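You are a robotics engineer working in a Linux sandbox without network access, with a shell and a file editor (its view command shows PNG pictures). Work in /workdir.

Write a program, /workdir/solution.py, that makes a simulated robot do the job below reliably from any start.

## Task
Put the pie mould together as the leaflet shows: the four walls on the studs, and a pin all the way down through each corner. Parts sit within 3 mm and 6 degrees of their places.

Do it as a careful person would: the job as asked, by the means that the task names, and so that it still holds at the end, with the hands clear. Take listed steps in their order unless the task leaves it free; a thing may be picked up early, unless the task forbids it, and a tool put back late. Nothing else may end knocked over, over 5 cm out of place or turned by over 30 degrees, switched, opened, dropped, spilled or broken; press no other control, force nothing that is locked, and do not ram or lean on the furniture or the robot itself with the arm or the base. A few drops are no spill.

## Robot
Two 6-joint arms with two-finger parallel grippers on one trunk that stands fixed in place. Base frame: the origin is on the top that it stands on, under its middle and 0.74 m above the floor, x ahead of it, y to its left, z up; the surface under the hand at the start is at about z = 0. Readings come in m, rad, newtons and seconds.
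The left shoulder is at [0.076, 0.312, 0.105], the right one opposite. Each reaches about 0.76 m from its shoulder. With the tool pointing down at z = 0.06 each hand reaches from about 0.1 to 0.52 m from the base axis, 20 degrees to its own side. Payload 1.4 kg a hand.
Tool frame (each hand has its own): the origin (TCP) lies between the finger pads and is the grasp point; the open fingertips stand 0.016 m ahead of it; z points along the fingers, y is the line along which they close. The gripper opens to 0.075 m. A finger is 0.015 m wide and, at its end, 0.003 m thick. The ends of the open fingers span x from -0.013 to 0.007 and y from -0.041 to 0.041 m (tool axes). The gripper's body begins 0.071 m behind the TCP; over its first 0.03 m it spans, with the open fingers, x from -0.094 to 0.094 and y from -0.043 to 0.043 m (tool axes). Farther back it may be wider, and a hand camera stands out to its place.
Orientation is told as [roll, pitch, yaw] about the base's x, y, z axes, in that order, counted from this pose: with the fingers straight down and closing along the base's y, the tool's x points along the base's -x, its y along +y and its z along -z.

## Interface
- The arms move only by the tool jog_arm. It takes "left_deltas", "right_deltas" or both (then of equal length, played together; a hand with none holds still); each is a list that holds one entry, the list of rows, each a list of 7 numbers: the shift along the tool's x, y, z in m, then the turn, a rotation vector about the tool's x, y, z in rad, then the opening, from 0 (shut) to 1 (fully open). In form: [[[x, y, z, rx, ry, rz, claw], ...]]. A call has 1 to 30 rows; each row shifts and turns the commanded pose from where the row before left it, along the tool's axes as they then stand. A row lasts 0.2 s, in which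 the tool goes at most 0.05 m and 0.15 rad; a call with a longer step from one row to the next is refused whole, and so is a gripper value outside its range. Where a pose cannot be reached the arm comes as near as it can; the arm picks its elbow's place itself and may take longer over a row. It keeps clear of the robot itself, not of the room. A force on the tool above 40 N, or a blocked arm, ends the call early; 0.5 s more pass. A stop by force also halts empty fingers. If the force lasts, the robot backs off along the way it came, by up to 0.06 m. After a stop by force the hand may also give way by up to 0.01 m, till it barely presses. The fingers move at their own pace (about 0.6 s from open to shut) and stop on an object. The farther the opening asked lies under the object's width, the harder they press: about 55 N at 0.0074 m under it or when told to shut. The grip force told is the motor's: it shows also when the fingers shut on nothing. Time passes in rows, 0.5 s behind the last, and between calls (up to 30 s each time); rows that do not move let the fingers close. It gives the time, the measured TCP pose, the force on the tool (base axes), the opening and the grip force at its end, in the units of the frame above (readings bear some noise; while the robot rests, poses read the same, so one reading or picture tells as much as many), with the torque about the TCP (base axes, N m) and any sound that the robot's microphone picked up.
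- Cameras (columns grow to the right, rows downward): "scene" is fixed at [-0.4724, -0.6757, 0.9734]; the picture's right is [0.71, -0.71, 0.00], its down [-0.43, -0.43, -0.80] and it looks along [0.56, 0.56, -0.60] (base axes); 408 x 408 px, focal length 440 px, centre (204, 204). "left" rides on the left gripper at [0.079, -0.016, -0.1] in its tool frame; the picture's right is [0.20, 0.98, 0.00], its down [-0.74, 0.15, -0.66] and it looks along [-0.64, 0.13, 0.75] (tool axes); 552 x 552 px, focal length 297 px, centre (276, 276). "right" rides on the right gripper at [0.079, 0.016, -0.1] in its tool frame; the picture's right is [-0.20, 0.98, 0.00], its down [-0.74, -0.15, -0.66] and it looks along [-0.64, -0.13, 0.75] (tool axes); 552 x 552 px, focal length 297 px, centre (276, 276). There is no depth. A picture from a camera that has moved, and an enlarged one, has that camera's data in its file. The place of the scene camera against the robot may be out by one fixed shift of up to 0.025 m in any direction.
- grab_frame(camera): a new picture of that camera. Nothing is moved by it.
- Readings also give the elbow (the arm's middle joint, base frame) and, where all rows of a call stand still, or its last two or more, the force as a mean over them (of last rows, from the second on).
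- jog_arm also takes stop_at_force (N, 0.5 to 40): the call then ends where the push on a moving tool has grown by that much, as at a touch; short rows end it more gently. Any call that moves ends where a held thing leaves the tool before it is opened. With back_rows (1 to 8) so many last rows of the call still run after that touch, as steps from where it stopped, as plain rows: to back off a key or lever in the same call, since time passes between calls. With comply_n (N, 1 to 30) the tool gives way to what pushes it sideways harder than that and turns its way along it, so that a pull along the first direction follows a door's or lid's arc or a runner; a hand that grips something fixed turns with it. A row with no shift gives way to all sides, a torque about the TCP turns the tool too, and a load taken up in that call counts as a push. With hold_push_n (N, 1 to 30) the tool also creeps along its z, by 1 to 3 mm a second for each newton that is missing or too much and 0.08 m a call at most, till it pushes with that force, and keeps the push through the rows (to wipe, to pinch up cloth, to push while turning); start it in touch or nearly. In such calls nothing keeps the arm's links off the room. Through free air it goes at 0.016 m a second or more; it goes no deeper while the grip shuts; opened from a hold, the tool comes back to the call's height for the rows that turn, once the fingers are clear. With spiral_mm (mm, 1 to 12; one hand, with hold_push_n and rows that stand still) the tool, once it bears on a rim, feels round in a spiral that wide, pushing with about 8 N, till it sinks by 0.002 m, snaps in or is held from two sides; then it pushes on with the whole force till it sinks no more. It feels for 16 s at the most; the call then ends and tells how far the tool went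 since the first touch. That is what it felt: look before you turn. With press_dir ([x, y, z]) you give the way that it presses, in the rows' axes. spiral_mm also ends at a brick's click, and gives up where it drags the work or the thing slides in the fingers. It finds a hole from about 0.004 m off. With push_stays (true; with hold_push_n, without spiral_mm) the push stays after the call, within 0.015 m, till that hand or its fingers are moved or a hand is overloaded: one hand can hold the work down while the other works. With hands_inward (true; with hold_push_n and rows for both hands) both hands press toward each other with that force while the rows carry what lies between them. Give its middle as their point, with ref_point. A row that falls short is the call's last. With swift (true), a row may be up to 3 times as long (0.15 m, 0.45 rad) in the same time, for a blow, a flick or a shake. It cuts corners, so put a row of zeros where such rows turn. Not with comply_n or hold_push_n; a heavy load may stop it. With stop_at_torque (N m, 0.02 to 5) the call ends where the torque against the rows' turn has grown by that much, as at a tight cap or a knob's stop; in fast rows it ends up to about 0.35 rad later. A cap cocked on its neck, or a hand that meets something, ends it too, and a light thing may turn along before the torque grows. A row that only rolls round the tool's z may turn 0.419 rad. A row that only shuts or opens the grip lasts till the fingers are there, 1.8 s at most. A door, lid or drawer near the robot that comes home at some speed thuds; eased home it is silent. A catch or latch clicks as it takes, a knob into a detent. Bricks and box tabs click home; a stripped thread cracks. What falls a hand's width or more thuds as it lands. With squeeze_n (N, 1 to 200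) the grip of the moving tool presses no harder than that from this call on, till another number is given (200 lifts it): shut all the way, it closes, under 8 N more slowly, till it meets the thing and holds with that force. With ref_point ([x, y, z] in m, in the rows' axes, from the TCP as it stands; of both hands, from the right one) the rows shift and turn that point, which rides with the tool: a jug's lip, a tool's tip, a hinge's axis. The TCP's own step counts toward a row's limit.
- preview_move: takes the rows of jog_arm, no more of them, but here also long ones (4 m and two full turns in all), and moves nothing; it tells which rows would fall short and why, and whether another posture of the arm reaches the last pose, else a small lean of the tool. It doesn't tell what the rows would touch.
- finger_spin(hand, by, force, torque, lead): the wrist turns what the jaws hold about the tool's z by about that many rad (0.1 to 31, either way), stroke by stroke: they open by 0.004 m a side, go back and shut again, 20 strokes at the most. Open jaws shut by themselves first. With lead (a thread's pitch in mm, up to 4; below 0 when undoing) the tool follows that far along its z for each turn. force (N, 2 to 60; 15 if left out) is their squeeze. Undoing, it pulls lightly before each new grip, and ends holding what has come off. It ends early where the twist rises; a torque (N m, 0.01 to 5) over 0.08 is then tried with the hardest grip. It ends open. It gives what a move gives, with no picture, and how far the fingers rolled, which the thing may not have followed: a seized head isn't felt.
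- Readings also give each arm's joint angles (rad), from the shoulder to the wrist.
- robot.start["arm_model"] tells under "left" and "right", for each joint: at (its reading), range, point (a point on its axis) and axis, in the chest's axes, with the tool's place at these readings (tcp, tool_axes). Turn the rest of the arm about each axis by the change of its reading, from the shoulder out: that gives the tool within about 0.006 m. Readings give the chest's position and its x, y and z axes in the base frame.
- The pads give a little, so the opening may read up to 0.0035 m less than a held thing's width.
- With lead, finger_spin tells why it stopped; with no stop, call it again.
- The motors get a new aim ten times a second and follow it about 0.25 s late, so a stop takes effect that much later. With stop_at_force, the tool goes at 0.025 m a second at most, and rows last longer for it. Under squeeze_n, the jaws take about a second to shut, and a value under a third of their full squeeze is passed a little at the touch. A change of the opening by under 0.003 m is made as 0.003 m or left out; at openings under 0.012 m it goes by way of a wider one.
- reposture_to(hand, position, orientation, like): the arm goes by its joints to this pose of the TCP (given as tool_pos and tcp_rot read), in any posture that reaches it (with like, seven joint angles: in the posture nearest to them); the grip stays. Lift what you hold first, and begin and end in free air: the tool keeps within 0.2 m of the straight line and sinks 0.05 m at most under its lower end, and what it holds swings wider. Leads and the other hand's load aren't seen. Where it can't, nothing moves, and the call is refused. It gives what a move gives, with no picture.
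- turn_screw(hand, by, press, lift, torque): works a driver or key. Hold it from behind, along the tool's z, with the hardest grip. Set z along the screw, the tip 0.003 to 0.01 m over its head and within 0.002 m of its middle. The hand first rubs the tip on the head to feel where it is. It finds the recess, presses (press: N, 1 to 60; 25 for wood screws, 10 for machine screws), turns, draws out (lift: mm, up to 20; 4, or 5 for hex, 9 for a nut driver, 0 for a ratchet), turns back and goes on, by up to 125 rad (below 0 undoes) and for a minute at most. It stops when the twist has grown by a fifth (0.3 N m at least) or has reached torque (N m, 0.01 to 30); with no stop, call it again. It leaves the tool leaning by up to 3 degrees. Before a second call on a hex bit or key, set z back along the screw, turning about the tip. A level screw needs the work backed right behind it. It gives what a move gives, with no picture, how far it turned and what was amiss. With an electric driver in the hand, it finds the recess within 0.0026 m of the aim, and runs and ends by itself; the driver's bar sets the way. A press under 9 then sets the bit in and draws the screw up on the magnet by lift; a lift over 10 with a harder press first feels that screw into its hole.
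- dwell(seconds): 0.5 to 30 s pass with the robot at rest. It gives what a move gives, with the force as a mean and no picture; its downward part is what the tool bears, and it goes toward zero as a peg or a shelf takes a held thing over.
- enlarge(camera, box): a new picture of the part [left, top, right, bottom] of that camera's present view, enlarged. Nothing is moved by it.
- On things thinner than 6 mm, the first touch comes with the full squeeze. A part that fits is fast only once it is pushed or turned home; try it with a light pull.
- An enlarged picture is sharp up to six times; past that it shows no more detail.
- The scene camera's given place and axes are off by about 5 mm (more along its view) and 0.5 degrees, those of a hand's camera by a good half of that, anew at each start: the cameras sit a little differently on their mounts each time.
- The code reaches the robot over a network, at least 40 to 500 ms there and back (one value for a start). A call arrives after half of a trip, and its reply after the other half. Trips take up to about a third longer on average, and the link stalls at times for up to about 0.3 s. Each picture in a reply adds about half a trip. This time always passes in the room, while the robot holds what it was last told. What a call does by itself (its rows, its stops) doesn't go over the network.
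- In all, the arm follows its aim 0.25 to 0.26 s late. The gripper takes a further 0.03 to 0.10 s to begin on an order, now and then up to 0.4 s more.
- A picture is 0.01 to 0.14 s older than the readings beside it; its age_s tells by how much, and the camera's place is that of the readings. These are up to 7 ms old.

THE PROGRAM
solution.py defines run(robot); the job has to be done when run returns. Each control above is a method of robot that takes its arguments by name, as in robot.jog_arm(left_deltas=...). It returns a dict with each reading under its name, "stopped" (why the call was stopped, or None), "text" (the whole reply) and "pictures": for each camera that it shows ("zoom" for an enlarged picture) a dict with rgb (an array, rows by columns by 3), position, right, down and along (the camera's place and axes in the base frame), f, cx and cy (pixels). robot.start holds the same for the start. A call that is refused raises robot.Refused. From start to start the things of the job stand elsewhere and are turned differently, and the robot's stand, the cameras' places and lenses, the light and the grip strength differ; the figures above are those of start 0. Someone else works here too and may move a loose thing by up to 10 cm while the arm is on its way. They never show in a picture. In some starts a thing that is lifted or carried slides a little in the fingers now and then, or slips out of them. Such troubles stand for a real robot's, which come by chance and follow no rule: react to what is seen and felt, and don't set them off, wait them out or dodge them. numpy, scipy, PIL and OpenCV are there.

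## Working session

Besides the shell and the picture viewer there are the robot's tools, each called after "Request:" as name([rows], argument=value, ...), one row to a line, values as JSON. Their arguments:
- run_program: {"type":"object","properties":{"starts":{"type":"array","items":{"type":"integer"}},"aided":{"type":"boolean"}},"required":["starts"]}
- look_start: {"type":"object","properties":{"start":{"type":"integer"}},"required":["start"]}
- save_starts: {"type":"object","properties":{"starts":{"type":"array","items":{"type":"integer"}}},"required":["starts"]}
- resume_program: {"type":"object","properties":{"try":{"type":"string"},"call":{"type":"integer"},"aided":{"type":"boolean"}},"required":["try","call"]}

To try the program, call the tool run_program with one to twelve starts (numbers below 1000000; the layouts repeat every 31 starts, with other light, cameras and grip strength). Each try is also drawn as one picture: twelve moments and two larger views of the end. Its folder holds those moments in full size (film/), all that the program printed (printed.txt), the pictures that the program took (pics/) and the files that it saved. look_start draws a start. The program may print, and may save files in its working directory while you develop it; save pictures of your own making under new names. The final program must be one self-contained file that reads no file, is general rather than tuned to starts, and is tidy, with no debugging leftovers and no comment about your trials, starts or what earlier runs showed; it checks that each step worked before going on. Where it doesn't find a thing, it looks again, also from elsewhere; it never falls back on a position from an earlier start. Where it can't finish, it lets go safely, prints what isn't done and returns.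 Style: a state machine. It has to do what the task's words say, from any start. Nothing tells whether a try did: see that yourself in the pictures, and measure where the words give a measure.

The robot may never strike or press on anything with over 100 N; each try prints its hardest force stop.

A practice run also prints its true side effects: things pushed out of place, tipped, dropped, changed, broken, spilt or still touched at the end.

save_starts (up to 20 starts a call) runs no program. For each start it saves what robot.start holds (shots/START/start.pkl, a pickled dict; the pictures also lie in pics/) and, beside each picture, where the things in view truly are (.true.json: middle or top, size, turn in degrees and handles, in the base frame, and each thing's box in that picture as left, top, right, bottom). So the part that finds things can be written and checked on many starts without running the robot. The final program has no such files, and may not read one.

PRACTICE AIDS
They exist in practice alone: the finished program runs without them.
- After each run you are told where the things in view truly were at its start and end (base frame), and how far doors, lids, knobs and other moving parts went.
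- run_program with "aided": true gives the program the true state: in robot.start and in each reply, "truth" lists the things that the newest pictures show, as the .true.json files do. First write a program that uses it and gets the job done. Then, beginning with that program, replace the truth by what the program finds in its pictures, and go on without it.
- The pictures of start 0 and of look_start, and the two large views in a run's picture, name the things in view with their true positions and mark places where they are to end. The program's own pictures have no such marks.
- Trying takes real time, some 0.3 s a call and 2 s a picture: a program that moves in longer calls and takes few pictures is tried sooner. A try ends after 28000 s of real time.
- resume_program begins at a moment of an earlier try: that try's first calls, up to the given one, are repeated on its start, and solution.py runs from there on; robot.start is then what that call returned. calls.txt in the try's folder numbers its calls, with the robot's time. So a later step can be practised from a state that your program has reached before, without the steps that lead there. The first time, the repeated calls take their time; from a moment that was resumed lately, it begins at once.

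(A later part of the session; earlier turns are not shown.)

```bash
cd /workdir; ls; wc -l src/* dev/*; cat mk.sh; cat src/a_geom.py src/b_shapes.py
```

```text
__pycache__
dev
mk.sh
pics
runs
shots
solution.py
src
start0
tmp
tools_mont.py
   184 src/a_geom.py
   182 src/b_shapes.py
   272 src/c_vision.py
   138 src/d_filter.py
   150 src/e_rig.py
   219 src/f_scene.py
   308 src/g_plan.py
   270 src/h_job.py
    48 dev/b2.py
    19 dev/bundle.py
    21 dev/bundle0.py
    19 dev/cal1.py
     8 dev/cal2.py
    12 dev/cal3.py
    51 dev/cal4.py
    21 dev/cover.py
    65 dev/dbg.py
    19 dev/f1.py
    12 dev/floor0.py
    14 dev/hand1.py
    37 dev/kin0.py
    55 dev/lib.py
    24 dev/m1.py
    23 dev/mock.py
     7 dev/ov.py
    23 dev/p2.py
    25 dev/p3.py
    49 dev/p4.py
    18 dev/p5.py
    13 dev/p6.py
    87 dev/plib.py
    50 dev/probe_lib.py
     9 dev/rec.py
    16 dev/t1.py
    12 dev/t10.py
    11 dev/t11.py
    30 dev/t2.py
    28 dev/t3.py
    20 dev/t4.py
    39 dev/t5.py
    34 dev/t6.py
     8 dev/t7.py
    22 dev/t8.py
    15 dev/t9.py
   159 dev/vis0.py
    20 dev/wall1.py
    18 dev/wall2.py
  2884 total
#!/bin/bash
cd /workdir; cat src/[a-z]_*.py > solution.py; [ "$1" = final ] || cat dev/dbg.py $1 >> solution.py; python -m py_compile solution.py; python -m pyflakes solution.py 2>/dev/null | head
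"""Put the pie mould together: the long walls, the short walls, then a pin through each corner.

The hand cameras find the parts by matching outline models to the edges in their pictures. One
Kalman filter keeps the parts' poses together with the arms' joint errors and the cameras' mounts,
so every look also corrects the arms. A planner picks the hand, the grip and a clear way. The state
machine at the end of the file does the job and checks each step by eye. Units: m and rad, but part
drawings are in mm.
"""
from dataclasses import dataclass
from functools import lru_cache
from itertools import combinations, permutations, product

import cv2
import numpy as np
from scipy.optimize import linear_sum_assignment
from scipy.spatial.distance import cdist
from scipy.spatial.transform import Rotation

MM, DEG = 1e-3, np.pi / 180
X, Y, Z = range(3)


# ------------------------------------------------------------------ poses (4 x 4, may be stacked)

def shift(x=0.0, y=0.0, z=0.0):
    T = np.zeros(np.broadcast(x, y, z).shape + (4, 4)) + np.eye(4)
    T[..., X, 3], T[..., Y, 3], T[..., Z, 3] = x, y, z
    return T


def turn(axis, angle):
    i, j = (axis + 1) % 3, (axis + 2) % 3
    T = np.zeros(np.shape(angle) + (4, 4)) + np.eye(4)
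    T[..., i, i] = T[..., j, j] = np.cos(angle)
    T[..., j, i], T[..., i, j] = np.sin(angle), -np.sin(angle)
    return T


def pose(rotation, position):
    T = shift(*position)
    T[:3, :3] = rotation.as_matrix()
    return T


def from_twist(twist):
    return pose(Rotation.from_rotvec(twist[3:]), twist[:3])


def to_twist(T):
    return np.r_[T[:3, 3], Rotation.from_matrix(T[:3, :3]).as_rotvec()]


def inv(T):
    return np.linalg.inv(T)


def norm(v):
    return np.linalg.norm(v, axis=-1)


def apply(T, points):
    return points @ np.swapaxes(T[..., :3, :3], -1, -2) + T[..., None, :3, 3]


def adjoint(T):
    R = T[:3, :3]
    return np.block([[R, np.cross(T[:3, 3], R.T).T], [np.zeros((3, 3)), R]])


def heading(T):
    return np.arctan2(T[Y, X], T[X, X])


def spread(mm, degrees):
    """Covariance of a twist from its standard deviations (one number or three each)."""
    return np.diag(np.r_[np.full(3, MM) * mm, np.full(3, DEG) * degrees] ** 2)


# ------------------------------------------------------------------ the robot's build

SIDES = {'left': 1, 'right': -1}
SHOULDER = (0.06, 0.3, 0.1052)
LINKS = [(Z, (0.02, 0, 0)), (Y, (0, 0, 0.264)), (Y, (-0.06, 0, 0.245)),
         (Y, (0, 0, 0.0741)), (X, (0, 0, 0)), (Z, (0.044, 0, 0.1662))]
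JOINT_LOW = np.array([-2.58, -1.535, 0.035, -1.535, -1.535, -2.059])
JOINT_HIGH = np.array([2.58, 2.059, 3.054, 1.535, 1.535, 2.059])
FULL_OPENING = 0.075
TOOL_DOWN = turn(Y, np.pi)
MOUNTS = {'left': from_twist((0.0786, -0.0164, -0.1004, -0.5996, -0.4879, 1.3036)),
          'right': from_twist((0.0786, 0.0162, -0.0992, -0.5151, -0.632, 1.6895))}

# Sections of a finger in the tool frame: z, least x, greatest x, thickness (mm).
FINGER = np.array([(16, -3, 4, 2), (11, -9, 4.5, 2.5), (0, -17, 5, 3.5), (-14, -31, 5, 6),
                   (-32, -52, 6, 13), (-41, -75, 6, 18), (-46, -94, 7, 22), (-66, -94, 7, 26)])
PALM = np.array([(-94, 8), (-48, 48), (-92, -66)])


def joint_frames(side, q):
    """The frames of the six joints and, last, of the tool."""
    frames = [shift(SHOULDER[X], SHOULDER[Y] * side, SHOULDER[Z])]
    for i, (axis, link) in enumerate(LINKS):
        frames.append(frames[-1] @ turn(axis, q[..., i]) @ shift(*link))
    return frames


def forward(side, q):
    return joint_frames(side, q)[-1]


def inverse(side, T):
    """Joint angles for tool poses; NaN where they are out of reach."""
    upper, fore, wrist = (norm(np.array(LINKS[i][1])) for i in (1, 2, 3))
    crank = np.arctan2(-LINKS[2][1][X], LINKS[2][1][Z])
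    w = T[..., :3, 3] - T[..., :3, :3] @ LINKS[5][1] - np.multiply(SHOULDER, (1, side, 1))
    swing = np.arctan2(w[..., Y], w[..., X])
    M = turn(Z, -swing) @ T
    pitch = np.arctan2(M[..., X, Z], M[..., Z, Z]) % (2 * np.pi)
    out = norm(w[..., :2]) - LINKS[0][1][X] - wrist * np.sin(pitch)
    up = w[..., Z] - wrist * np.cos(pitch)
    cosine = (out ** 2 + up ** 2 - upper ** 2 - fore ** 2) / (2 * upper * fore)
    bend = np.arccos(np.where(abs(cosine) < 1, cosine, np.nan))
    lean = np.arctan2(out, up) - np.arctan2(fore * np.sin(bend), upper + fore * np.cos(bend))
    return np.stack([swing, lean, bend + crank, pitch - lean - bend - crank,
                     -np.arcsin(np.clip(M[..., Y, Z], -1, 1)),
                     np.arctan2(M[..., Y, X], M[..., Y, Y])], -1)


def joint_room(q):
    """How far the nearest joint is from its limit; below 0 where there is no such posture."""
    room = np.minimum(q - JOINT_LOW, JOINT_HIGH - q)
    room[..., 2] -= 0.45
    return np.nan_to_num(room.min(-1), nan=-1.0)


def finger_balls(opening):
    """Balls (x, y, z, radius) that fill the two fingers, in the tool frame."""
    balls = []
    for z in (15, 11, 6, 0, -7, -14, -22, -31, -40, -52):
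        low, high, thick = (np.interp(-z, -FINGER[:, 0], FINGER[:, i]) for i in (1, 2, 3))
        count = max(2, int((high - low) / (thick + 7)) + 1)
        for x, side in product(np.linspace(low + thick / 2, high - thick / 2, count), (-1, 1)):
            balls.append((x, side * (opening / MM + thick) / 2, z, thick / 2))
    return np.array(balls) * MM


def body_balls(side):
    """Balls that fill the gripper's body and the camera on its stalk, in the tool frame."""
    palm = [(x, y, -79, 15) for x in (-81, -56, -31, -6) for y in (-35, -12, 12, 35)]
    motor = [(-44, 0, z, 33) for z in (-110, -138, -166)] + [(-83, 0, -105, 18)]
    camera = [(x, -0.2 * side * x, -112, 7) for x in (5, 25, 45, 62)] + [(86, -18 * side, -108, 20)]
    return np.array(palm + motor + camera) * MM


def hand_balls(side, opening):
    return np.vstack([finger_balls(opening), body_balls(side)])


def hand_pieces(opening):
    """Corner points of convex pieces that make up the fingers and the palm."""
    pieces = [np.array(list(product(*PALM))) * MM]
    for side, pair in product((-1, 1), zip(FINGER, FINGER[1:])):
        pieces.append(MM * np.array([(x, side * (opening / MM / 2 + y), z) for z, low, high, thick
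                                     in pair for x in (low, high) for y in (0, thick)]))
    return pieces


def carry(T, balls):
    """Balls moved by one or more poses."""
    centres = apply(T, balls[..., :3])
    return np.concatenate([centres, np.broadcast_to(balls[..., 3:], centres.shape[:-1] + (1,))], -1)


UPPER_ARM = np.array([(0, 0, z, 46) for z in range(0, 265, 44)]) * MM
FOREARM = np.array([(-60, 0, z, 36) for z in range(0, 246, 35)]) * MM
WRIST = np.array([(0, y, 0, 38) for y in (-22, 22)] + [(x, 0, 74, 38) for x in (-45, -75)]) * MM
LINK_BALLS = len(UPPER_ARM) + len(FOREARM) + len(WRIST)


def arm_balls(side, q, hand):
    """Balls that fill the whole arm in postures q, given those of its hand in the tool frame."""
    frames = joint_frames(side, q)
    links = [carry(frames[i] @ turn(Y, q[..., i]), balls)
             for i, balls in ((1, UPPER_ARM), (2, FOREARM), (3, WRIST))]
    return np.concatenate(links + [carry(frames[-1], hand)], -2)


# ------------------------------------------------------------------ drawings of the things

class Shape:
    """Solids (for hiding and collisions) and points along the edges that a camera may see."""

    def __init__(self, step):
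        self.step = step * MM
        self.boxes, self.rods, self._edges = [], [], []

    def edge(self, points, directions, radius=0.0):
        """With a radius, the points lie on a rod's axis and stand for one side of its outline."""
        self._edges.append(np.c_[points * MM, np.broadcast_to(directions, points.shape),
                                 np.full((len(points), 2), (radius * MM, len(self._edges)))])

    def line(self, a, b, radius=0.0):
        a, b = np.array(a, float), np.array(b, float)
        count = max(1, int(norm(b - a) * MM / self.step + 0.37))
        self.edge(a + np.outer((np.arange(count) + 0.5) / count, b - a), (b - a) / norm(b - a), radius)

    def circle(self, centre, axis, size, count=14, radius=0.0):
        rim = turn(axis, np.arange(count) * 2 * np.pi / count + 0.1)[:, :3]
        self.edge(centre + size * rim[..., (axis + 1) % 3], rim[..., (axis + 2) % 3], radius)

    def box(self, *spans, edges=True):
        spans = np.sort(np.array(spans, float))
        self.boxes.append(spans.T * MM)
        for a, b in combinations(np.array(list(product(*spans))), 2):
            if edges and (a != b).sum() == 1 and norm(b - a) > 3.3:
                self.line(a, b)

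    def rod(self, centre, axis, span, radius, ends=(0, 1), count=14):
        tips = np.array([centre, centre], float)
        tips[:, axis] = span
        self.rods.append((axis, tips * MM, radius * MM))
        self.line(*tips, radius)
        self.line(*tips, -radius)
        for end in ends:
            self.circle(tips[end], axis, radius, count)

    def finish(self):
        """Drop the edges that lie inside or flush with a solid, and derive the collision data."""
        rows = np.vstack(self._edges)
        points, along = rows[:, :3], rows[:, 3:6]
        across = np.roll(along, 1, 1), np.roll(along, 2, 1)
        filled = sum(self.holds(points + 2e-4 * (i * across[0] + j * across[1])).astype(int)
                     for i, j in product((-1, 1), repeat=2))
        rows = rows[(rows[:, 6] != 0) | (abs(along).max(1) < 1 - 1e-9) | (filled % 2 == 1)]
        self.points, self.along, self.radius = rows[:, :3], rows[:, 3:6], rows[:, 6]
        self.group = rows[:, 7].astype(int)
        self.bounds = np.array(self.boxes + [tips + np.outer((-r, r), np.arange(3) != axis)
                                             for axis, tips, r in self.rods])
        self.extent = np.array([self.bounds[:, 0].min(0), self.bounds[:, 1].max(0)])
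        self.corners = np.array(list(product(*self.extent.T)))
        self.balls = np.c_[self.points, abs(self.radius)][::2]
        return self

    def holds(self, points):
        inside = np.zeros(len(points), bool)
        for low, high in self.boxes:
            inside |= ((points > low) & (points < high)).all(1)
        for axis, (low, high), radius in self.rods:
            inside |= ((points[:, axis] > low[axis]) & (points[:, axis] < high[axis])
                       & (norm(np.delete(points - low, axis, 1)) < radius))
        return inside

    def outline(self, eye):
        sideways = np.cross(self.along, eye - self.points)
        return self.points + sideways * (self.radius / (norm(sideways) + 1e-12))[:, None]

    def hides(self, eye, points, skin=1.2e-4):
        """Which of the points the solids hide from the eye."""
        rays = np.where(abs(points - eye) < 1e-9, 1e-9, points - eye)
        hidden = np.zeros(len(points), bool)

        def crossed(enter, leave):
            return (enter < leave) & (enter < 1) & (leave > 0)

        def through(low, high, ray):
            a, b = (low + skin - eye) / ray, (high - skin - eye) / ray
            return np.minimum(a, b), np.maximum(a, b)

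        enter, leave = through(*self.extent, rays)
        near = np.flatnonzero(crossed(enter.max(1), leave.min(1)))
        if len(near) == 0:
            return hidden
        for low, high in self.boxes:
            enter, leave = through(low, high, rays[near])
            hidden[near] |= crossed(enter.max(1), leave.min(1))
        for axis, (low, high), radius in self.rods:
            flat, off = np.delete(rays[near], axis, 1), np.delete(eye - low, axis)
            square, mixed = (flat ** 2).sum(1), flat @ off
            root = np.sqrt(np.maximum(mixed ** 2 - square * (off @ off - (radius - skin) ** 2), 0))
            enter, leave = through(low, high, rays[near])
            hidden[near] |= crossed(np.maximum((-mixed - root) / square, enter[:, axis]),
                                    np.minimum((-mixed + root) / square, leave[:, axis]))
        return hidden

    def distance(self, points, solids=slice(None)):
        bounds = self.bounds[solids]
        beyond = np.maximum(bounds[:, 0] - points[:, None], points[:, None] - bounds[:, 1])
        return (norm(np.maximum(beyond, 0)) + np.minimum(beyond.max(-1), 0)).min(1)


QUADRANTS = list(product((-1, 1), repeat=2))
PLATE_TOP, STUD_TOP, BOARD_TOP, POST_TOP = 6.5, 17.0, 12.0, 42.0
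WALL_TOP, FLANGE_WIDTH, HOLE_OUT, KNUCKLE_OUT = 62.3, 17.6, 9.7, 6.1
CORNER, POSTS = (98.5, 43.0), ((-40, 35), (-80, 85.3))
PIN_TIP, PIN_COLLAR = -67.0, -15.0


def floor_shape():
    shape = Shape(5)
    shape.box((-117, 117), (-59.8, 59.8), (0, PLATE_TOP))
    shape.box((-89.8, 89.8), (-33.9, 33.9), (PLATE_TOP, 9.5))
    for (i, j), (x, y) in product(QUADRANTS, ((60.3, 46.5), (102.2, 16.1))):
        shape.rod((i * x, j * y, 0), Z, (PLATE_TOP, STUD_TOP - 2.5), 2.7, ends=())
        shape.circle((i * x, j * y, STUD_TOP), Z, 2.0, 8)
    return shape.finish()


def wall_shape(length, flange, hole, knuckle, knuckle_span, step):
    """x runs along the wall, y outward to the flange, z up from its foot; lengths are halves."""
    shape = Shape(step)
    shape.box((-length, length), (-1, 1), (0, WALL_TOP - 1.6))
    shape.box((-flange, flange), (0, FLANGE_WIDTH), (0, 3))
    shape.rod((0, 0.8, WALL_TOP - 1.6), X, (1 - length, length - 1), 1.65, ends=())
    for i in (-1, 1):
        for z in (0, 3):
            shape.circle((i * hole, HOLE_OUT, z), Z, 3.85)
        shape.rod((i * knuckle, KNUCKLE_OUT, 0), Z, knuckle_span, 6, count=18)
        shape.circle((i * knuckle, KNUCKLE_OUT, knuckle_span[1]), Z, 4.3)
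        shape.box((i * (knuckle - 11.6), i * (knuckle - 4)), (-1, 3.4), knuckle_span)
    return shape.finish()


def pin_shape():
    """The origin is the ring's middle, z points up the pin and y through the ring."""
    shape = Shape(3)
    shape.rod((0, 0, 0), Z, (PIN_TIP + 3, PIN_COLLAR), 2, ends=())
    shape.rod((0, 0, 0), Z, (PIN_COLLAR, PIN_COLLAR + 3), 5)
    for radius in (-2, 2):
        shape.circle((0, 0, 0), Y, 10, 24, radius)
    for i in (-1, 1):
        shape.box((i * 8.5, i * 11.5), (-1.5, 1.5), (-4, 4), edges=False)
        shape.box((-4, 4), (-1.5, 1.5), (i * 8.5, i * 11.5), edges=False)
    return shape.finish()


def board_shape(hand):
    """A board with two rails and two posts; the two boards are mirror images."""
    shape = Shape(8)
    shape.box((-145, 145), (-130, 130), (0, BOARD_TOP))
    shape.box((62.6, 70), (-75, 75), (BOARD_TOP, 24))
    shape.box((-53.9, -46.5), (-81.3 * hand, -29.3 * hand), (BOARD_TOP, 24))
    for x, y in POSTS:
        shape.rod((x, y * hand, 0), Z, (BOARD_TOP, POST_TOP), 11)
    return shape.finish()


def leaflet_shape():
    """The leaflet's face, leaning back toward x, with z up along it."""
    shape = Shape(14)
    shape.box((0, 3), (-210, 210), (0, 297))
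    shape.box((3, 40), (-210, 210), (0, 297), edges=False)
    return shape.finish()


FLOOR, PIN, LEAFLET = floor_shape(), pin_shape(), leaflet_shape()
LEAFLET_REST = shift(z=5 * MM) @ turn(Y, 28 * DEG)
BOARDS = {hand: board_shape(hand) for hand in (1, -1)}
LONG_WALL = wall_shape(89.2, 79, 60.3, CORNER[X], (0, 29.6), 4)
SHORT_WALL = wall_shape(34.7, 26.3, 16.1, CORNER[Y], (31, WALL_TOP), 3)

# Where the parts belong, in the mould floor's frame, and the points that must meet their places.
SLOTS = {LONG_WALL: turn(Z, np.array([0, 180]) * DEG) @ shift(0, (CORNER[Y] - KNUCKLE_OUT) * MM, PLATE_TOP * MM),
         SHORT_WALL: turn(Z, np.array([90, 270]) * DEG) @ shift(0, (CORNER[X] - KNUCKLE_OUT) * MM, PLATE_TOP * MM),
         PIN: shift(*(np.array(QUADRANTS) * CORNER * MM).T, (PLATE_TOP + WALL_TOP - PIN_COLLAR) * MM)}
KEY_POINTS = {LONG_WALL: np.array([(-75, HOLE_OUT, 0), (75, HOLE_OUT, 0), (0, 0, 30)]) * MM,
              SHORT_WALL: np.array([(-30, HOLE_OUT, 0), (30, HOLE_OUT, 0), (0, 0, 35)]) * MM,
              PIN: np.array([(0, 0, PIN_TIP), (0, 0, -40)]) * MM}
```

```bash
cd /workdir; cat src/c_vision.py
```

```text
# ------------------------------------------------------------------ matching outlines to edges

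BEARINGS = 12


class Lens:
    """A camera's pose and projection, and the pixels that the robot itself doesn't cover."""

    def __init__(self, T, f, centre, size):
        self.pose, self.f, self.centre, self.size = T, f, np.array(centre) - 0.5, size
        self.uncover()

    def uncover(self):
        self.free, self._maps = np.ones((self.size, self.size), np.uint8), {}

    def pixels(self, points):
        return points[..., :2] / np.maximum(points[..., 2:], 1e-4) * self.f + self.centre

    def shows(self, pixels):
        cell = np.clip(np.round(pixels), 0, self.size - 1).astype(int)
        inside = ((pixels > 2) & (pixels < self.size - 3)).all(-1)
        return inside & (self.free[cell[..., 1], cell[..., 0]] > 0)

    def cover(self, pieces, balls=np.zeros((0, 4))):
        """Mask convex pieces and balls."""
        back = inv(self.pose)
        for piece in pieces:
            piece = apply(back, piece)
            if piece[:, Z].min() > 0.01:
                hull = cv2.convexHull(np.round(self.pixels(piece)).astype(np.int32))
                cv2.fillConvexPoly(self.free, hull, 0)
                cv2.polylines(self.free, [hull], True, 0, int(0.022 * self.f) + 1)
        balls = carry(back, balls)
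        for ball in balls[balls[:, Z] > balls[:, 3]]:
            cv2.circle(self.free, self.pixels(ball[:3]).astype(int).tolist(),
                       int(ball[3] / ball[Z] * self.f), 0, -1)

    def cover_edges(self, outline):
        half = 0.5 * outline.spacing[:, None] * outline.tangents
        strokes = np.stack([outline.pixels - half, outline.pixels + half], 1)
        cv2.polylines(self.free, list(np.round(strokes).astype(np.int32)), False, 0, 3)


class View(Lens):
    """A picture, the arms' readings when it was taken, and the edge maps that are made from it."""

    def __init__(self, picture, arm, state):
        self.rgb, self.arm, self.state = np.asarray(picture['rgb'], np.uint8), arm, state
        super().__init__(arm.camera.pose, picture['f'], (picture['cx'], picture['cy']), len(self.rgb))
        lab = cv2.cvtColor(self.rgb.astype(np.float32) / 255, cv2.COLOR_RGB2Lab)
        self.lab = cv2.GaussianBlur(lab * np.float32([1, 1.3, 1.3]), (0, 0), 0.7)

    def edge_maps(self, reach):
        if reach not in self._maps:
            self._maps[reach] = (127 * self.bearing_maps(np.eye(4), reach)).astype(np.int8)
        return self._maps[reach]

    def bearing_maps(self, plane, reach):
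        """For each bearing in a plane: how clearly an edge that runs so passes within reach."""
        gx, gy = cv2.Sobel(self.lab, cv2.CV_32F, 1, 0) / 8, cv2.Sobel(self.lab, cv2.CV_32F, 0, 1) / 8
        cos2, sin2 = (gy * gy - gx * gx).sum(2), -2 * (gx * gy).sum(2)
        power = np.hypot(cos2, sin2) + 1e-6
        strength, cos2, sin2 = power / (power + 16) * self.free, cos2 / power, sin2 / power
        u, v = ((np.arange(self.size) - self.centre[:, None]) / self.f).astype(np.float32)
        maps = []
        for way in (plane @ turn(Z, np.arange(BEARINGS) * np.pi / BEARINGS))[:, :3, X].astype(np.float32):
            x, y = way[X] - u * way[Z], way[Y] - v[:, None] * way[Z]
            agreement = (cos2 * (x * x - y * y) + sin2 * (2 * x * y)) / (x * x + y * y + 1e-9)
            edges = cv2.dilate(strength * np.exp(3 * agreement - 3), np.ones((2 * int(0.7 * reach) + 1,) * 2))
            maps.append(cv2.GaussianBlur(edges, (0, 0), 0.7 * reach))
        maps = np.array(maps)
        maps -= 0.7 * maps.mean(0)
        maps[:, [0, -1]] = maps[:, :, [0, -1]] = 0
        return maps


def bearing_of(ways):
    return np.round(np.arctan2(ways[:, Y], ways[:, X]) * BEARINGS / np.pi).astype(int) % BEARINGS


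class Outline:
    """The edge points of a shape at a pose that a camera sees past the screens (other bodies)."""

    def __init__(self, lens, shape, at, screens=(), clip=True):
        T = inv(lens.pose) @ at
        eye = inv(T)[:3, 3]
        own = shape.outline(eye)
        seen = apply(T, own)
        keep = np.flatnonzero((seen[:, Z] > 0.02) & (lens.shows(lens.pixels(seen)) | (not clip)))
        keep = keep[~shape.hides(eye, own[keep])]
        for screen in screens:
            back = inv(screen.pose) @ lens.pose
            keep = keep[~screen.shape.hides(back[:3, 3], apply(back, seen[keep]))]
        own, seen = own[keep], seen[keep]
        self.group, self.pixels, self.scale = shape.group[keep], lens.pixels(seen), lens.f / seen[:, Z]
        slope = np.concatenate([np.tile(np.eye(2), (len(keep), 1, 1)),
                                -seen[:, :2, None] / seen[:, None, 2:]], 2) @ T[:3, :3]
        tangent = np.einsum('nij,nj->ni', slope, shape.along[keep])
        length = norm(tangent) + 1e-9
        self.tangents = tangent / length[:, None]
        self.normals = self.tangents[:, ::-1] * (-1, 1)
        self.weight = np.minimum(1, 1.2 * length)
        self.spacing = shape.step * self.weight * self.scale
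        slope = slope * self.scale[:, None, None]
        self.motion = np.concatenate([slope, np.cross(own[:, None], slope)], 2)
        self.pull = np.einsum('ni,nij->nj', self.normals, self.motion)

    def trust(self, found, blur=0.0):
        """Weights of the points' offsets; points on one edge share much of their error."""
        found = found * self.weight
        crowd = np.bincount(self.group, found, 1)[self.group]
        return found / (1 + crowd / 10) / (0.6 + blur ** 2 + (0.4 * MM * self.scale) ** 2)

    def peaks(self, view, reach):
        """Offsets and strengths of the edges that cross each point's normal."""
        steps = np.arange(-reach - 0.5, reach + 0.75, 0.5)
        profile = 0
        for aside in (-1, 0, 1):
            at = (self.pixels + aside * self.tangents)[:, None] + steps[:, None] * self.normals[:, None]
            profile = profile + cv2.remap(view.lab, at.astype(np.float32), None, cv2.INTER_LINEAR,
                                          borderMode=cv2.BORDER_REPLICATE)
        slope = norm(profile[:, 2:] - profile[:, :-2]) / 3
        before, here, after = slope[:, :-2], slope[:, 1:-1], slope[:, 2:]
        top = (here > before) & (here >= after)
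        offsets = steps[2:-2] + top * 0.25 * (before - after) / np.minimum(before - 2 * here + after, -1e-6)
        # An edge in the picture belongs to the nearest of the model's parallel edges.
        across = self.normals @ self.pixels.T - (self.normals * self.pixels).sum(1)[:, None]
        along = abs(self.tangents @ self.pixels.T - (self.tangents * self.pixels).sum(1)[:, None])
        rival = ((abs(self.normals @ self.normals.T) > 0.97) & (along < 0.6 * self.spacing[:, None])
                 & (abs(across) > 0.3 + 0.12 * along))
        high = np.where(rival & (across > 0), across, 99).min(1)[:, None] / 2
        low = np.where(rival & (across < 0), across, -99).max(1)[:, None] / 2
        clear = np.clip(np.minimum(high, -low)[:, 0] / 1.5, 0.3, 1)
        return offsets, top * here ** 2 / (here ** 2 + 9) * (offsets < high) * (offsets > low), clear


@dataclass
class Fit:
    """A pose, what the edges tell about it, and which share of how many edge points was found."""
    pose: np.ndarray
    information: np.ndarray
    gradient: np.ndarray
    quality: float = 0.0
    count: float = 0.0

    @property
    def seen(self):
        return self.count > 15 and self.quality > 0.42


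def rough_fit(views, shape, T, cov, screens, rng):
    """Random search within the covariance for the pose whose outline lies best on edges."""
    for _ in range(2):
        root = np.linalg.cholesky(cov + 1e-14 * np.eye(6))
        outlines = {view: Outline(view, shape, T, screens, clip=len(views) > 1) for view in views}
        outlines = {view: outline for view, outline in outlines.items() if len(outline.weight) >= 8}
        if not outlines:
            break
        motions = np.vstack([outline.motion for outline in outlines.values()]) @ root
        wander = np.sqrt(np.median((motions ** 2).sum(2)))
        some = slice(None, None, max(1, len(motions) // (90 + 40 * len(outlines))))
        tries = rng.standard_normal((int(np.clip(150 * wander, 400, 4000)), 6))
        tries[0] = 0
        for step in (0.35, 0.2, 0.1, 0.05, 0):
            score = weight = 0
            for view, outline in outlines.items():
                moved = tries.astype(np.float32) @ (outline.motion[some] @ root).reshape(-1, 6).T
                at = outline.pixels[some] + moved.reshape(len(tries), -1, 2)
                at = np.clip(at + 0.5, 0, view.size - 1).astype(np.int32)
                maps = view.edge_maps(4 if wander > 20 else 2)
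                found = maps[bearing_of(outline.tangents[some]), at[..., 1], at[..., 0]]
                score, weight = score + found @ outline.weight[some], weight + outline.weight[some].sum()
            best = tries[np.argsort(0.003 * (tries ** 2).sum(1) - score / weight / 127)[:16]]
            tries = np.vstack([best, np.repeat(best, 25, 0) + step * rng.standard_normal((400, 6))])
        T, cov = T @ from_twist(root @ best[0]), cov * (5 / wander) ** 2
        if wander < 10:
            break
    return T


def fine_fit(views, shape, T, expected, cov, screens):
    """Pull the outline onto the edges near it, against the expected pose and its covariance."""
    prior = np.linalg.inv(cov + 1e-14 * np.eye(6))
    for least_blur in (2.5, 1.6, 1.1, 0.8):
        sights = []
        for view in views:
            outline = Outline(view, shape, T, screens)
            if len(outline.weight) >= 8:
                blur = max(least_blur, np.sqrt(least_blur) * 0.3 * MM * np.median(outline.scale))
                sights.append((outline, blur, *outline.peaks(view, int(3 * blur + 1))))
        if not sights:
            return Fit(T, np.zeros((6, 6)), np.zeros(6))
        drawn, step = prior @ to_twist(inv(T) @ expected), np.zeros(6)
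        for _ in range(4):
            information = gradient = found = count = 0
            for outline, blur, offsets, strength, clear in sights:
                match = strength * np.exp(-0.5 * ((offsets - (outline.pull @ step)[:, None]) / blur) ** 2)
                total = match.sum(1) + 1e-9
                pull = outline.pull.T * outline.trust(clear * total / (total + 0.15), blur - 0.8)
                information = information + pull @ outline.pull
                gradient = gradient + pull @ ((match * offsets).sum(1) / total)
                found, count = found + match.max(1) @ (outline.weight * clear), count + outline.weight @ clear
            step = np.linalg.solve(information + prior, gradient + drawn)
        T = T @ from_twist(step)
    return Fit(T, information, gradient - information @ step, found / count, count)


def fit_shape(views, shape, T, cov, screens, rng):
    return fine_fit(views, shape, rough_fit(views, shape, T, cov, screens, rng), T, cov, screens)


class Chart:
    """Views laid over each other on level planes; edges at a plane's height line up on it."""
    CELL, LAYER, BORDER = 0.004, 0.006, 60

    def __init__(self, views, low, high):
        self.low, self._levels, self.sheets = np.array(low), {}, {}
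        self.cells = ((high - self.low) / self.CELL).astype(int)
        for view in views:
            grey = np.clip((42 - norm(view.lab[..., 1:])) / 24, 0, 1)
            maps = np.vstack([view.bearing_maps(inv(view.pose), 2), grey[None]])
            self.sheets[view] = (127 * maps + 128).astype(np.uint8)

    def level(self, layer):
        """Edge maps, and last a map of how far the colour is from wood's."""
        if layer not in self._levels:
            axes = (low + self.CELL * np.arange(-self.BORDER, count + self.BORDER)
                    for low, count in zip(self.low, self.cells))
            points = np.insert(np.stack(np.meshgrid(*axes), -1), Z, layer * self.LAYER, -1)
            total, weight = 0, np.float32(0.3)
            for view, sheets in self.sheets.items():
                seen = apply(inv(view.pose), points)
                pixels = view.pixels(seen).astype(np.float32)
                share = np.float32(view.shows(pixels) * np.minimum(1, 0.4 / norm(seen)) ** 3)
                maps = np.float32([cv2.remap(sheet, pixels, None, cv2.INTER_NEAREST) for sheet in sheets])
                total, weight = total + share * (maps - 128), weight + share
            self._levels[layer] = total / (127 * weight)
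        return self._levels[layer]

    def search(self, shape, rest, grey, count):
        """The best (score, pose) for a shape that rests like this, at any place and heading."""
        points, along = apply(rest, shape.points), shape.along @ rest[:3, :3].T
        above = inv(rest)[:3] @ (0.02, 0.03, 1, 1)
        level = (abs(along[:, Z]) < 0.3) & (points[:, Z] < 0.09)
        keep = np.flatnonzero(level & ~shape.hides(above, shape.outline(above)))
        keep = keep[np.linspace(0, len(keep) - 1, min(len(keep), 70)).astype(int)]
        low, high = shape.boxes[0]
        face = apply(rest, low + (high - low) * np.random.default_rng(0).uniform(0.1, 0.9, (16, 3)))
        points = np.vstack([points[keep], face[face[:, Z] < 0.09]])
        weights = np.where(np.arange(len(points)) < len(keep), 1 / len(keep), grey / (len(points) - len(keep)))
        layers = np.round(points[:, Z] / self.LAYER).astype(int)
        columns, rows = self.cells
        headings = np.linspace(0, 2 * np.pi, 2 * int(500 * norm(points[:, :2]).max() + 12), endpoint=False)
        best, best_heading = np.full((rows, columns), -1, np.float32), np.zeros((rows, columns))
        for angle in headings:
            cells = np.round(apply(turn(Z, angle), points) / self.CELL).astype(int) + self.BORDER
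            channels = np.full(len(points), -1)
            channels[:len(keep)] = bearing_of(apply(turn(Z, angle), along[keep]))
            score = np.zeros((rows, columns), np.float32)
            for (x, y, _), layer, channel, weight in zip(cells, layers, channels, weights):
                cv2.scaleAdd(self.level(layer)[channel, y:y + rows, x:x + columns], weight, score, score)
            best_heading[score > best] = angle
            best = np.maximum(best, score)
        found = []
        for _ in range(count):
            y, x = np.unravel_index(best.argmax(), best.shape)
            place = shift(*(self.low + self.CELL * np.array((x, y)))) @ turn(Z, best_heading[y, x])
            found.append((best[y, x], place @ rest))
            cv2.circle(best, (int(x), int(y)), 7, -1, -1)
        return found
```

```bash
cd /workdir; cat src/d_filter.py src/e_rig.py
```

```text
# ------------------------------------------------------------------ what is known, and how well

JOINT_OFFSET = np.array([0.7, 0.8, 0.9, 3.0, 2.4, 3.4]) * DEG
JOINT_WANDER = np.array([0.08, 0.12, 0.15, 0.25, 0.2, 0.25]) * DEG


class Body:
    """Something with an uncertain pose relative to its parent (None: the base frame)."""

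    def __init__(self, belief, parent, T, cov, shape=None):
        self.parent, self.local, self.shape, self.slot = parent, T, shape, None
        self.block = belief.add(self, cov)

    @property
    def pose(self):
        return self.local if self.parent is None else self.parent.pose @ self.local

    def motion(self, size):
        """How its pose (as a twist in the base frame) depends on the filter's states."""
        J = np.zeros((6, size)) if self.parent is None else self.parent.motion(size)
        J[:, self.block] += adjoint(self.pose)
        return J

    def correct(self, change):
        self.local = self.local @ from_twist(change[self.block])


class Arm:
    """An arm whose true joint angles are its readings, a fixed offset and a part that wanders."""

    def __init__(self, belief, name, q):
        self.name, self.side, self.q, self.belief = name, SIDES[name], q, belief
        self.offset, self.wander = np.zeros(6), np.zeros(6)
        self.block = belief.add(self, np.diag(np.r_[JOINT_OFFSET, JOINT_WANDER] ** 2))
        self.stand = Body(belief, None, shift(z=-2 * MM) @ turn(Y, -0.5 * DEG),
                          spread((11, 6, 3), (0.45, 0.55, 0.01)))
        self.camera = Body(belief, self, MOUNTS[name], spread(3, 0.35))
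        self.opening, self.load = FULL_OPENING, None

    @property
    def error(self):
        return self.offset + self.wander

    @property
    def pose(self):
        return self.pose_at(self.q)

    def pose_at(self, q):
        return self.stand.pose @ forward(self.side, q + self.error)

    def solve(self, T):
        """The joint readings at which the tool truly stands at T."""
        return inverse(self.side, inv(self.stand.pose) @ T) - self.error

    def hand(self):
        """Balls of the hand and what it holds, in the tool frame."""
        balls = hand_balls(self.side, self.opening)
        if self.load is None:
            return balls
        return np.vstack([balls, carry(self.load.local, self.load.shape.balls)])

    def balls(self, q, hand):
        return carry(self.stand.pose, arm_balls(self.side, q + self.error, hand))

    def motion(self, size):
        frames = joint_frames(self.side, self.q + self.error)
        screws = [adjoint(self.stand.pose @ frame)[:, 3 + axis] for frame, (axis, _) in zip(frames, LINKS)]
        J = self.stand.motion(size)
        J[:, self.block] = np.tile(np.transpose(screws), 2)
        return J

    def correct(self, change):
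        self.offset = self.offset + change[self.block][:6]
        self.wander = self.wander + change[self.block][6:]

    def moved_to(self, q):
        kept = np.exp(-norm(q - self.q) / 1.5 - 0.003)
        self.q, self.wander = q, kept * self.wander
        self.belief.fade(self.block[6:], kept, np.diag(JOINT_WANDER ** 2) * (1 - kept ** 2))


class Belief:
    """Kalman filter over the errors of all arms and bodies."""

    def __init__(self):
        self.members, self.cov = [], np.zeros((0, 0))

    def add(self, member, cov):
        block = len(self.cov) + np.arange(len(cov))
        self.members.append(member)
        self.cov = np.pad(self.cov, (0, len(cov)))
        self.fade(block, 0, cov)
        return block

    def fade(self, block, kept, cov):
        self.cov[block] *= kept
        self.cov[:, block] *= kept
        self.cov[np.ix_(block, block)] += cov

    def put(self, body, parent, T, cov):
        body.parent, body.local = parent, T
        self.fade(body.block, 0, cov)

    def loosen(self, body, cov):
        self.fade(body.block, 1, cov)

    def relate(self, a, b):
        """b's pose in a's frame, and how its twist depends on the states."""
        size = len(self.cov)
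        return inv(a.pose) @ b.pose, adjoint(inv(b.pose)) @ (b.motion(size) - a.motion(size))

    def doubt(self, a, b):
        G = self.relate(a, b)[1]
        return G @ self.cov @ G.T

    def fuse(self, a, b, fit):
        """Take in a measurement of b's pose, made with a taken to be where it is believed."""
        measured = inv(a.pose) @ fit.pose
        damping = np.linalg.inv(np.eye(6) + fit.information @ spread(0.12, 0.08))
        information, gradient = damping @ fit.information, damping @ fit.gradient
        change = np.zeros(len(self.cov))
        for _ in range(3):
            T, G = self.relate(a, b)
            miss = to_twist(inv(measured) @ T) - G @ change
            step = self.gain(G, information) @ (gradient - information @ miss) - change
            change += step
            for member in self.members:
                member.correct(step)
        self.learn(G, information)

    def gain(self, G, information):
        return self.cov @ G.T @ np.linalg.inv(np.eye(6) + information @ G @ self.cov @ G.T)

    def learn(self, G, information):
        cov = self.cov - self.gain(G, information) @ information @ G @ self.cov
        self.cov = (cov + cov.T) / 2


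# ------------------------------------------------------------------ driving the robot

JOINT_STICTION = np.array([2.5, 4.0, 7.0, 5.0, 2.0, 2.5]) * 1e-3


class Setback(Exception):
    """A step didn't go as planned."""


def between(A, B, share):
    step = to_twist(inv(A) @ B)
    return A @ from_twist(step * share)


def size_of(T):
    """How far and by what angle a motion goes."""
    twist = to_twist(T)
    return norm(twist[:3]), norm(twist[3:])


def read_tool(reply, name):
    rotation = Rotation.from_euler('xyz', reply[name + '_tcp_rot'])
    return pose(rotation, reply[name + '_tool_pos']) @ TOOL_DOWN


def read_camera(picture):
    axes = np.transpose([picture['right'], picture['down'], picture['along']])
    return pose(Rotation.from_matrix(axes), picture['position'])


class Rig:
    """Turns joint paths into rows, and keeps the arms' readings up to date."""

    def __init__(self, robot, belief):
        self.robot, self.arms = robot, []
        self.aim, self.claw, self.width, self.skew = {}, {}, {}, {}
        for name, side in SIDES.items():
            tool = read_tool(robot.start, name)
            arm = Arm(belief, name, inverse(side, tool))
            self.arms.append(arm)
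            self.aim[arm], self.claw[arm], self.width[arm] = tool, 1.0, FULL_OPENING
            # A camera's given place is off from the tool's readings by a fixed shift and turn.
            given, meant = read_camera(robot.start['pictures'][name]), tool @ MOUNTS[name]
            self.skew[arm] = meant[:3, :3] @ given[:3, :3].T, meant[:3, 3] - given[:3, 3]

    def other(self, arm):
        return self.arms[1 - self.arms.index(arm)]

    def state(self):
        return [(arm.q, arm.opening) for arm in self.arms]

    def restore(self, state):
        for arm, (q, opening) in zip(self.arms, state):
            arm.moved_to(q)
            arm.opening = opening

    def aimed(self, arm):
        return inverse(arm.side, self.aim[arm])

    def _rows(self, arm, postures, pace):
        """Tool poses, one for each row, that pass through the postures."""
        poses, q = [], self.aimed(arm)
        for goal in postures:
            for count in range(1, 500):
                stretch = forward(arm.side, np.linspace(q, goal, count + 1))
                sizes = np.array([size_of(step) for step in inv(stretch[:-1]) @ stretch[1:]])
                if (sizes < np.multiply(pace, (0.048, 0.145))).all():
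                    break
            poses, q = poses + list(stretch[1:]), goal
        return poses

    def play(self, paths, pace=1.0, **options):
        """Move arms together through lists of postures."""
        poses = {arm: self._rows(arm, path, pace) for arm, path in paths.items()}
        length = max(map(len, poses.values()))
        for first in range(0, length, 30):
            deltas = {}
            for arm, own in poses.items():
                rows = []
                for i in range(first, min(first + 30, length)):
                    target = own[min(i, len(own) - 1)]
                    rows.append([*to_twist(inv(self.aim[arm]) @ target).tolist(), self.claw[arm]])
                    self.aim[arm] = target
                deltas[arm.name + '_deltas'] = [rows]
            reply = self.robot.jog_arm(**deltas, **options)
            self._take_in(reply)
            trouble = reply['stopped'] or next((key for key in reply if 'reach' in key), None)
            if trouble:
                for arm in paths:
                    self.aim[arm] = read_tool(reply, arm.name)
                raise Setback(trouble)

    def _take_in(self, reply):
        for arm in self.arms:
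            arm.moved_to(inverse(arm.side, read_tool(reply, arm.name)))
            self.width[arm] = reply[arm.name + '_grip_width']
            arm.opening = max(self.width[arm], 0 if arm.load is None else 3 * MM)

    def line(self, arm, T, step=0.01):
        """Postures along the straight way from the aim to the true tool pose T."""
        start = arm.pose_at(self.aimed(arm))
        far, angle = size_of(inv(start) @ T)
        count = int(max(far / step, angle / (6 * step))) + 1
        postures = arm.solve(np.array([between(start, T, (i + 1) / count) for i in range(count)]))
        if joint_room(postures).min() < -0.005:
            raise Setback(f'the {arm.name} arm cannot reach that far')
        return postures

    def glide(self, arm, T, step=0.01, **options):
        """Go straight to T, leading each joint by what its friction would leave it behind."""
        postures = self.line(arm, T, step)
        lead = JOINT_STICTION * np.tanh((postures[-1] - arm.q) / 0.003)
        self.play({arm: [*(postures + lead), postures[-1] + lead, postures[-1]]}, **options)

    def miss(self, arm, T, points):
        """How far points that ride with the tool are from where they would be with it at T."""
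        return apply(arm.pose, points) - apply(T, points)

    def settle(self, arm, T, points, tolerance):
        """Glide to T again and again until the readings agree."""
        for _ in range(4):
            if norm(self.miss(arm, T, points) * (1, 1, 0.6)).max() < tolerance:
                break
            self.glide(arm, T)
            self.aim[arm] = between(self.aim[arm], forward(arm.side, arm.q), 0.35)

    def set_opening(self, arm, opening):
        """The fingers go there with the arm's next move."""
        self.claw[arm] = float(np.clip(opening / FULL_OPENING, 0, 1))
        arm.opening = max(arm.opening, min(opening, FULL_OPENING))

    def grip(self, arm, opening, **options):
        self.set_opening(arm, opening)
        self.play({arm: [self.aimed(arm)] * 2}, **options)

    def lens(self, arm):
        picture = self.robot.start['pictures'][arm.name]
        return Lens(arm.camera.pose, picture['f'], (picture['cx'], picture['cy']), len(picture['rgb']))

    def picture(self, arm, box=None):
        if box is None:
            picture = self.robot.grab_frame(camera=arm.name)['pictures'][arm.name]
        else:
            picture = self.robot.enlarge(camera=arm.name, box=box)['pictures']['zoom']
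        camera, (skew, offset) = read_camera(picture), self.skew[arm]
        camera[:3, :3], camera[:3, 3] = skew @ camera[:3, :3], camera[:3, 3] + offset
        arm.moved_to(inverse(arm.side, camera @ inv(MOUNTS[arm.name])))
        return picture
```

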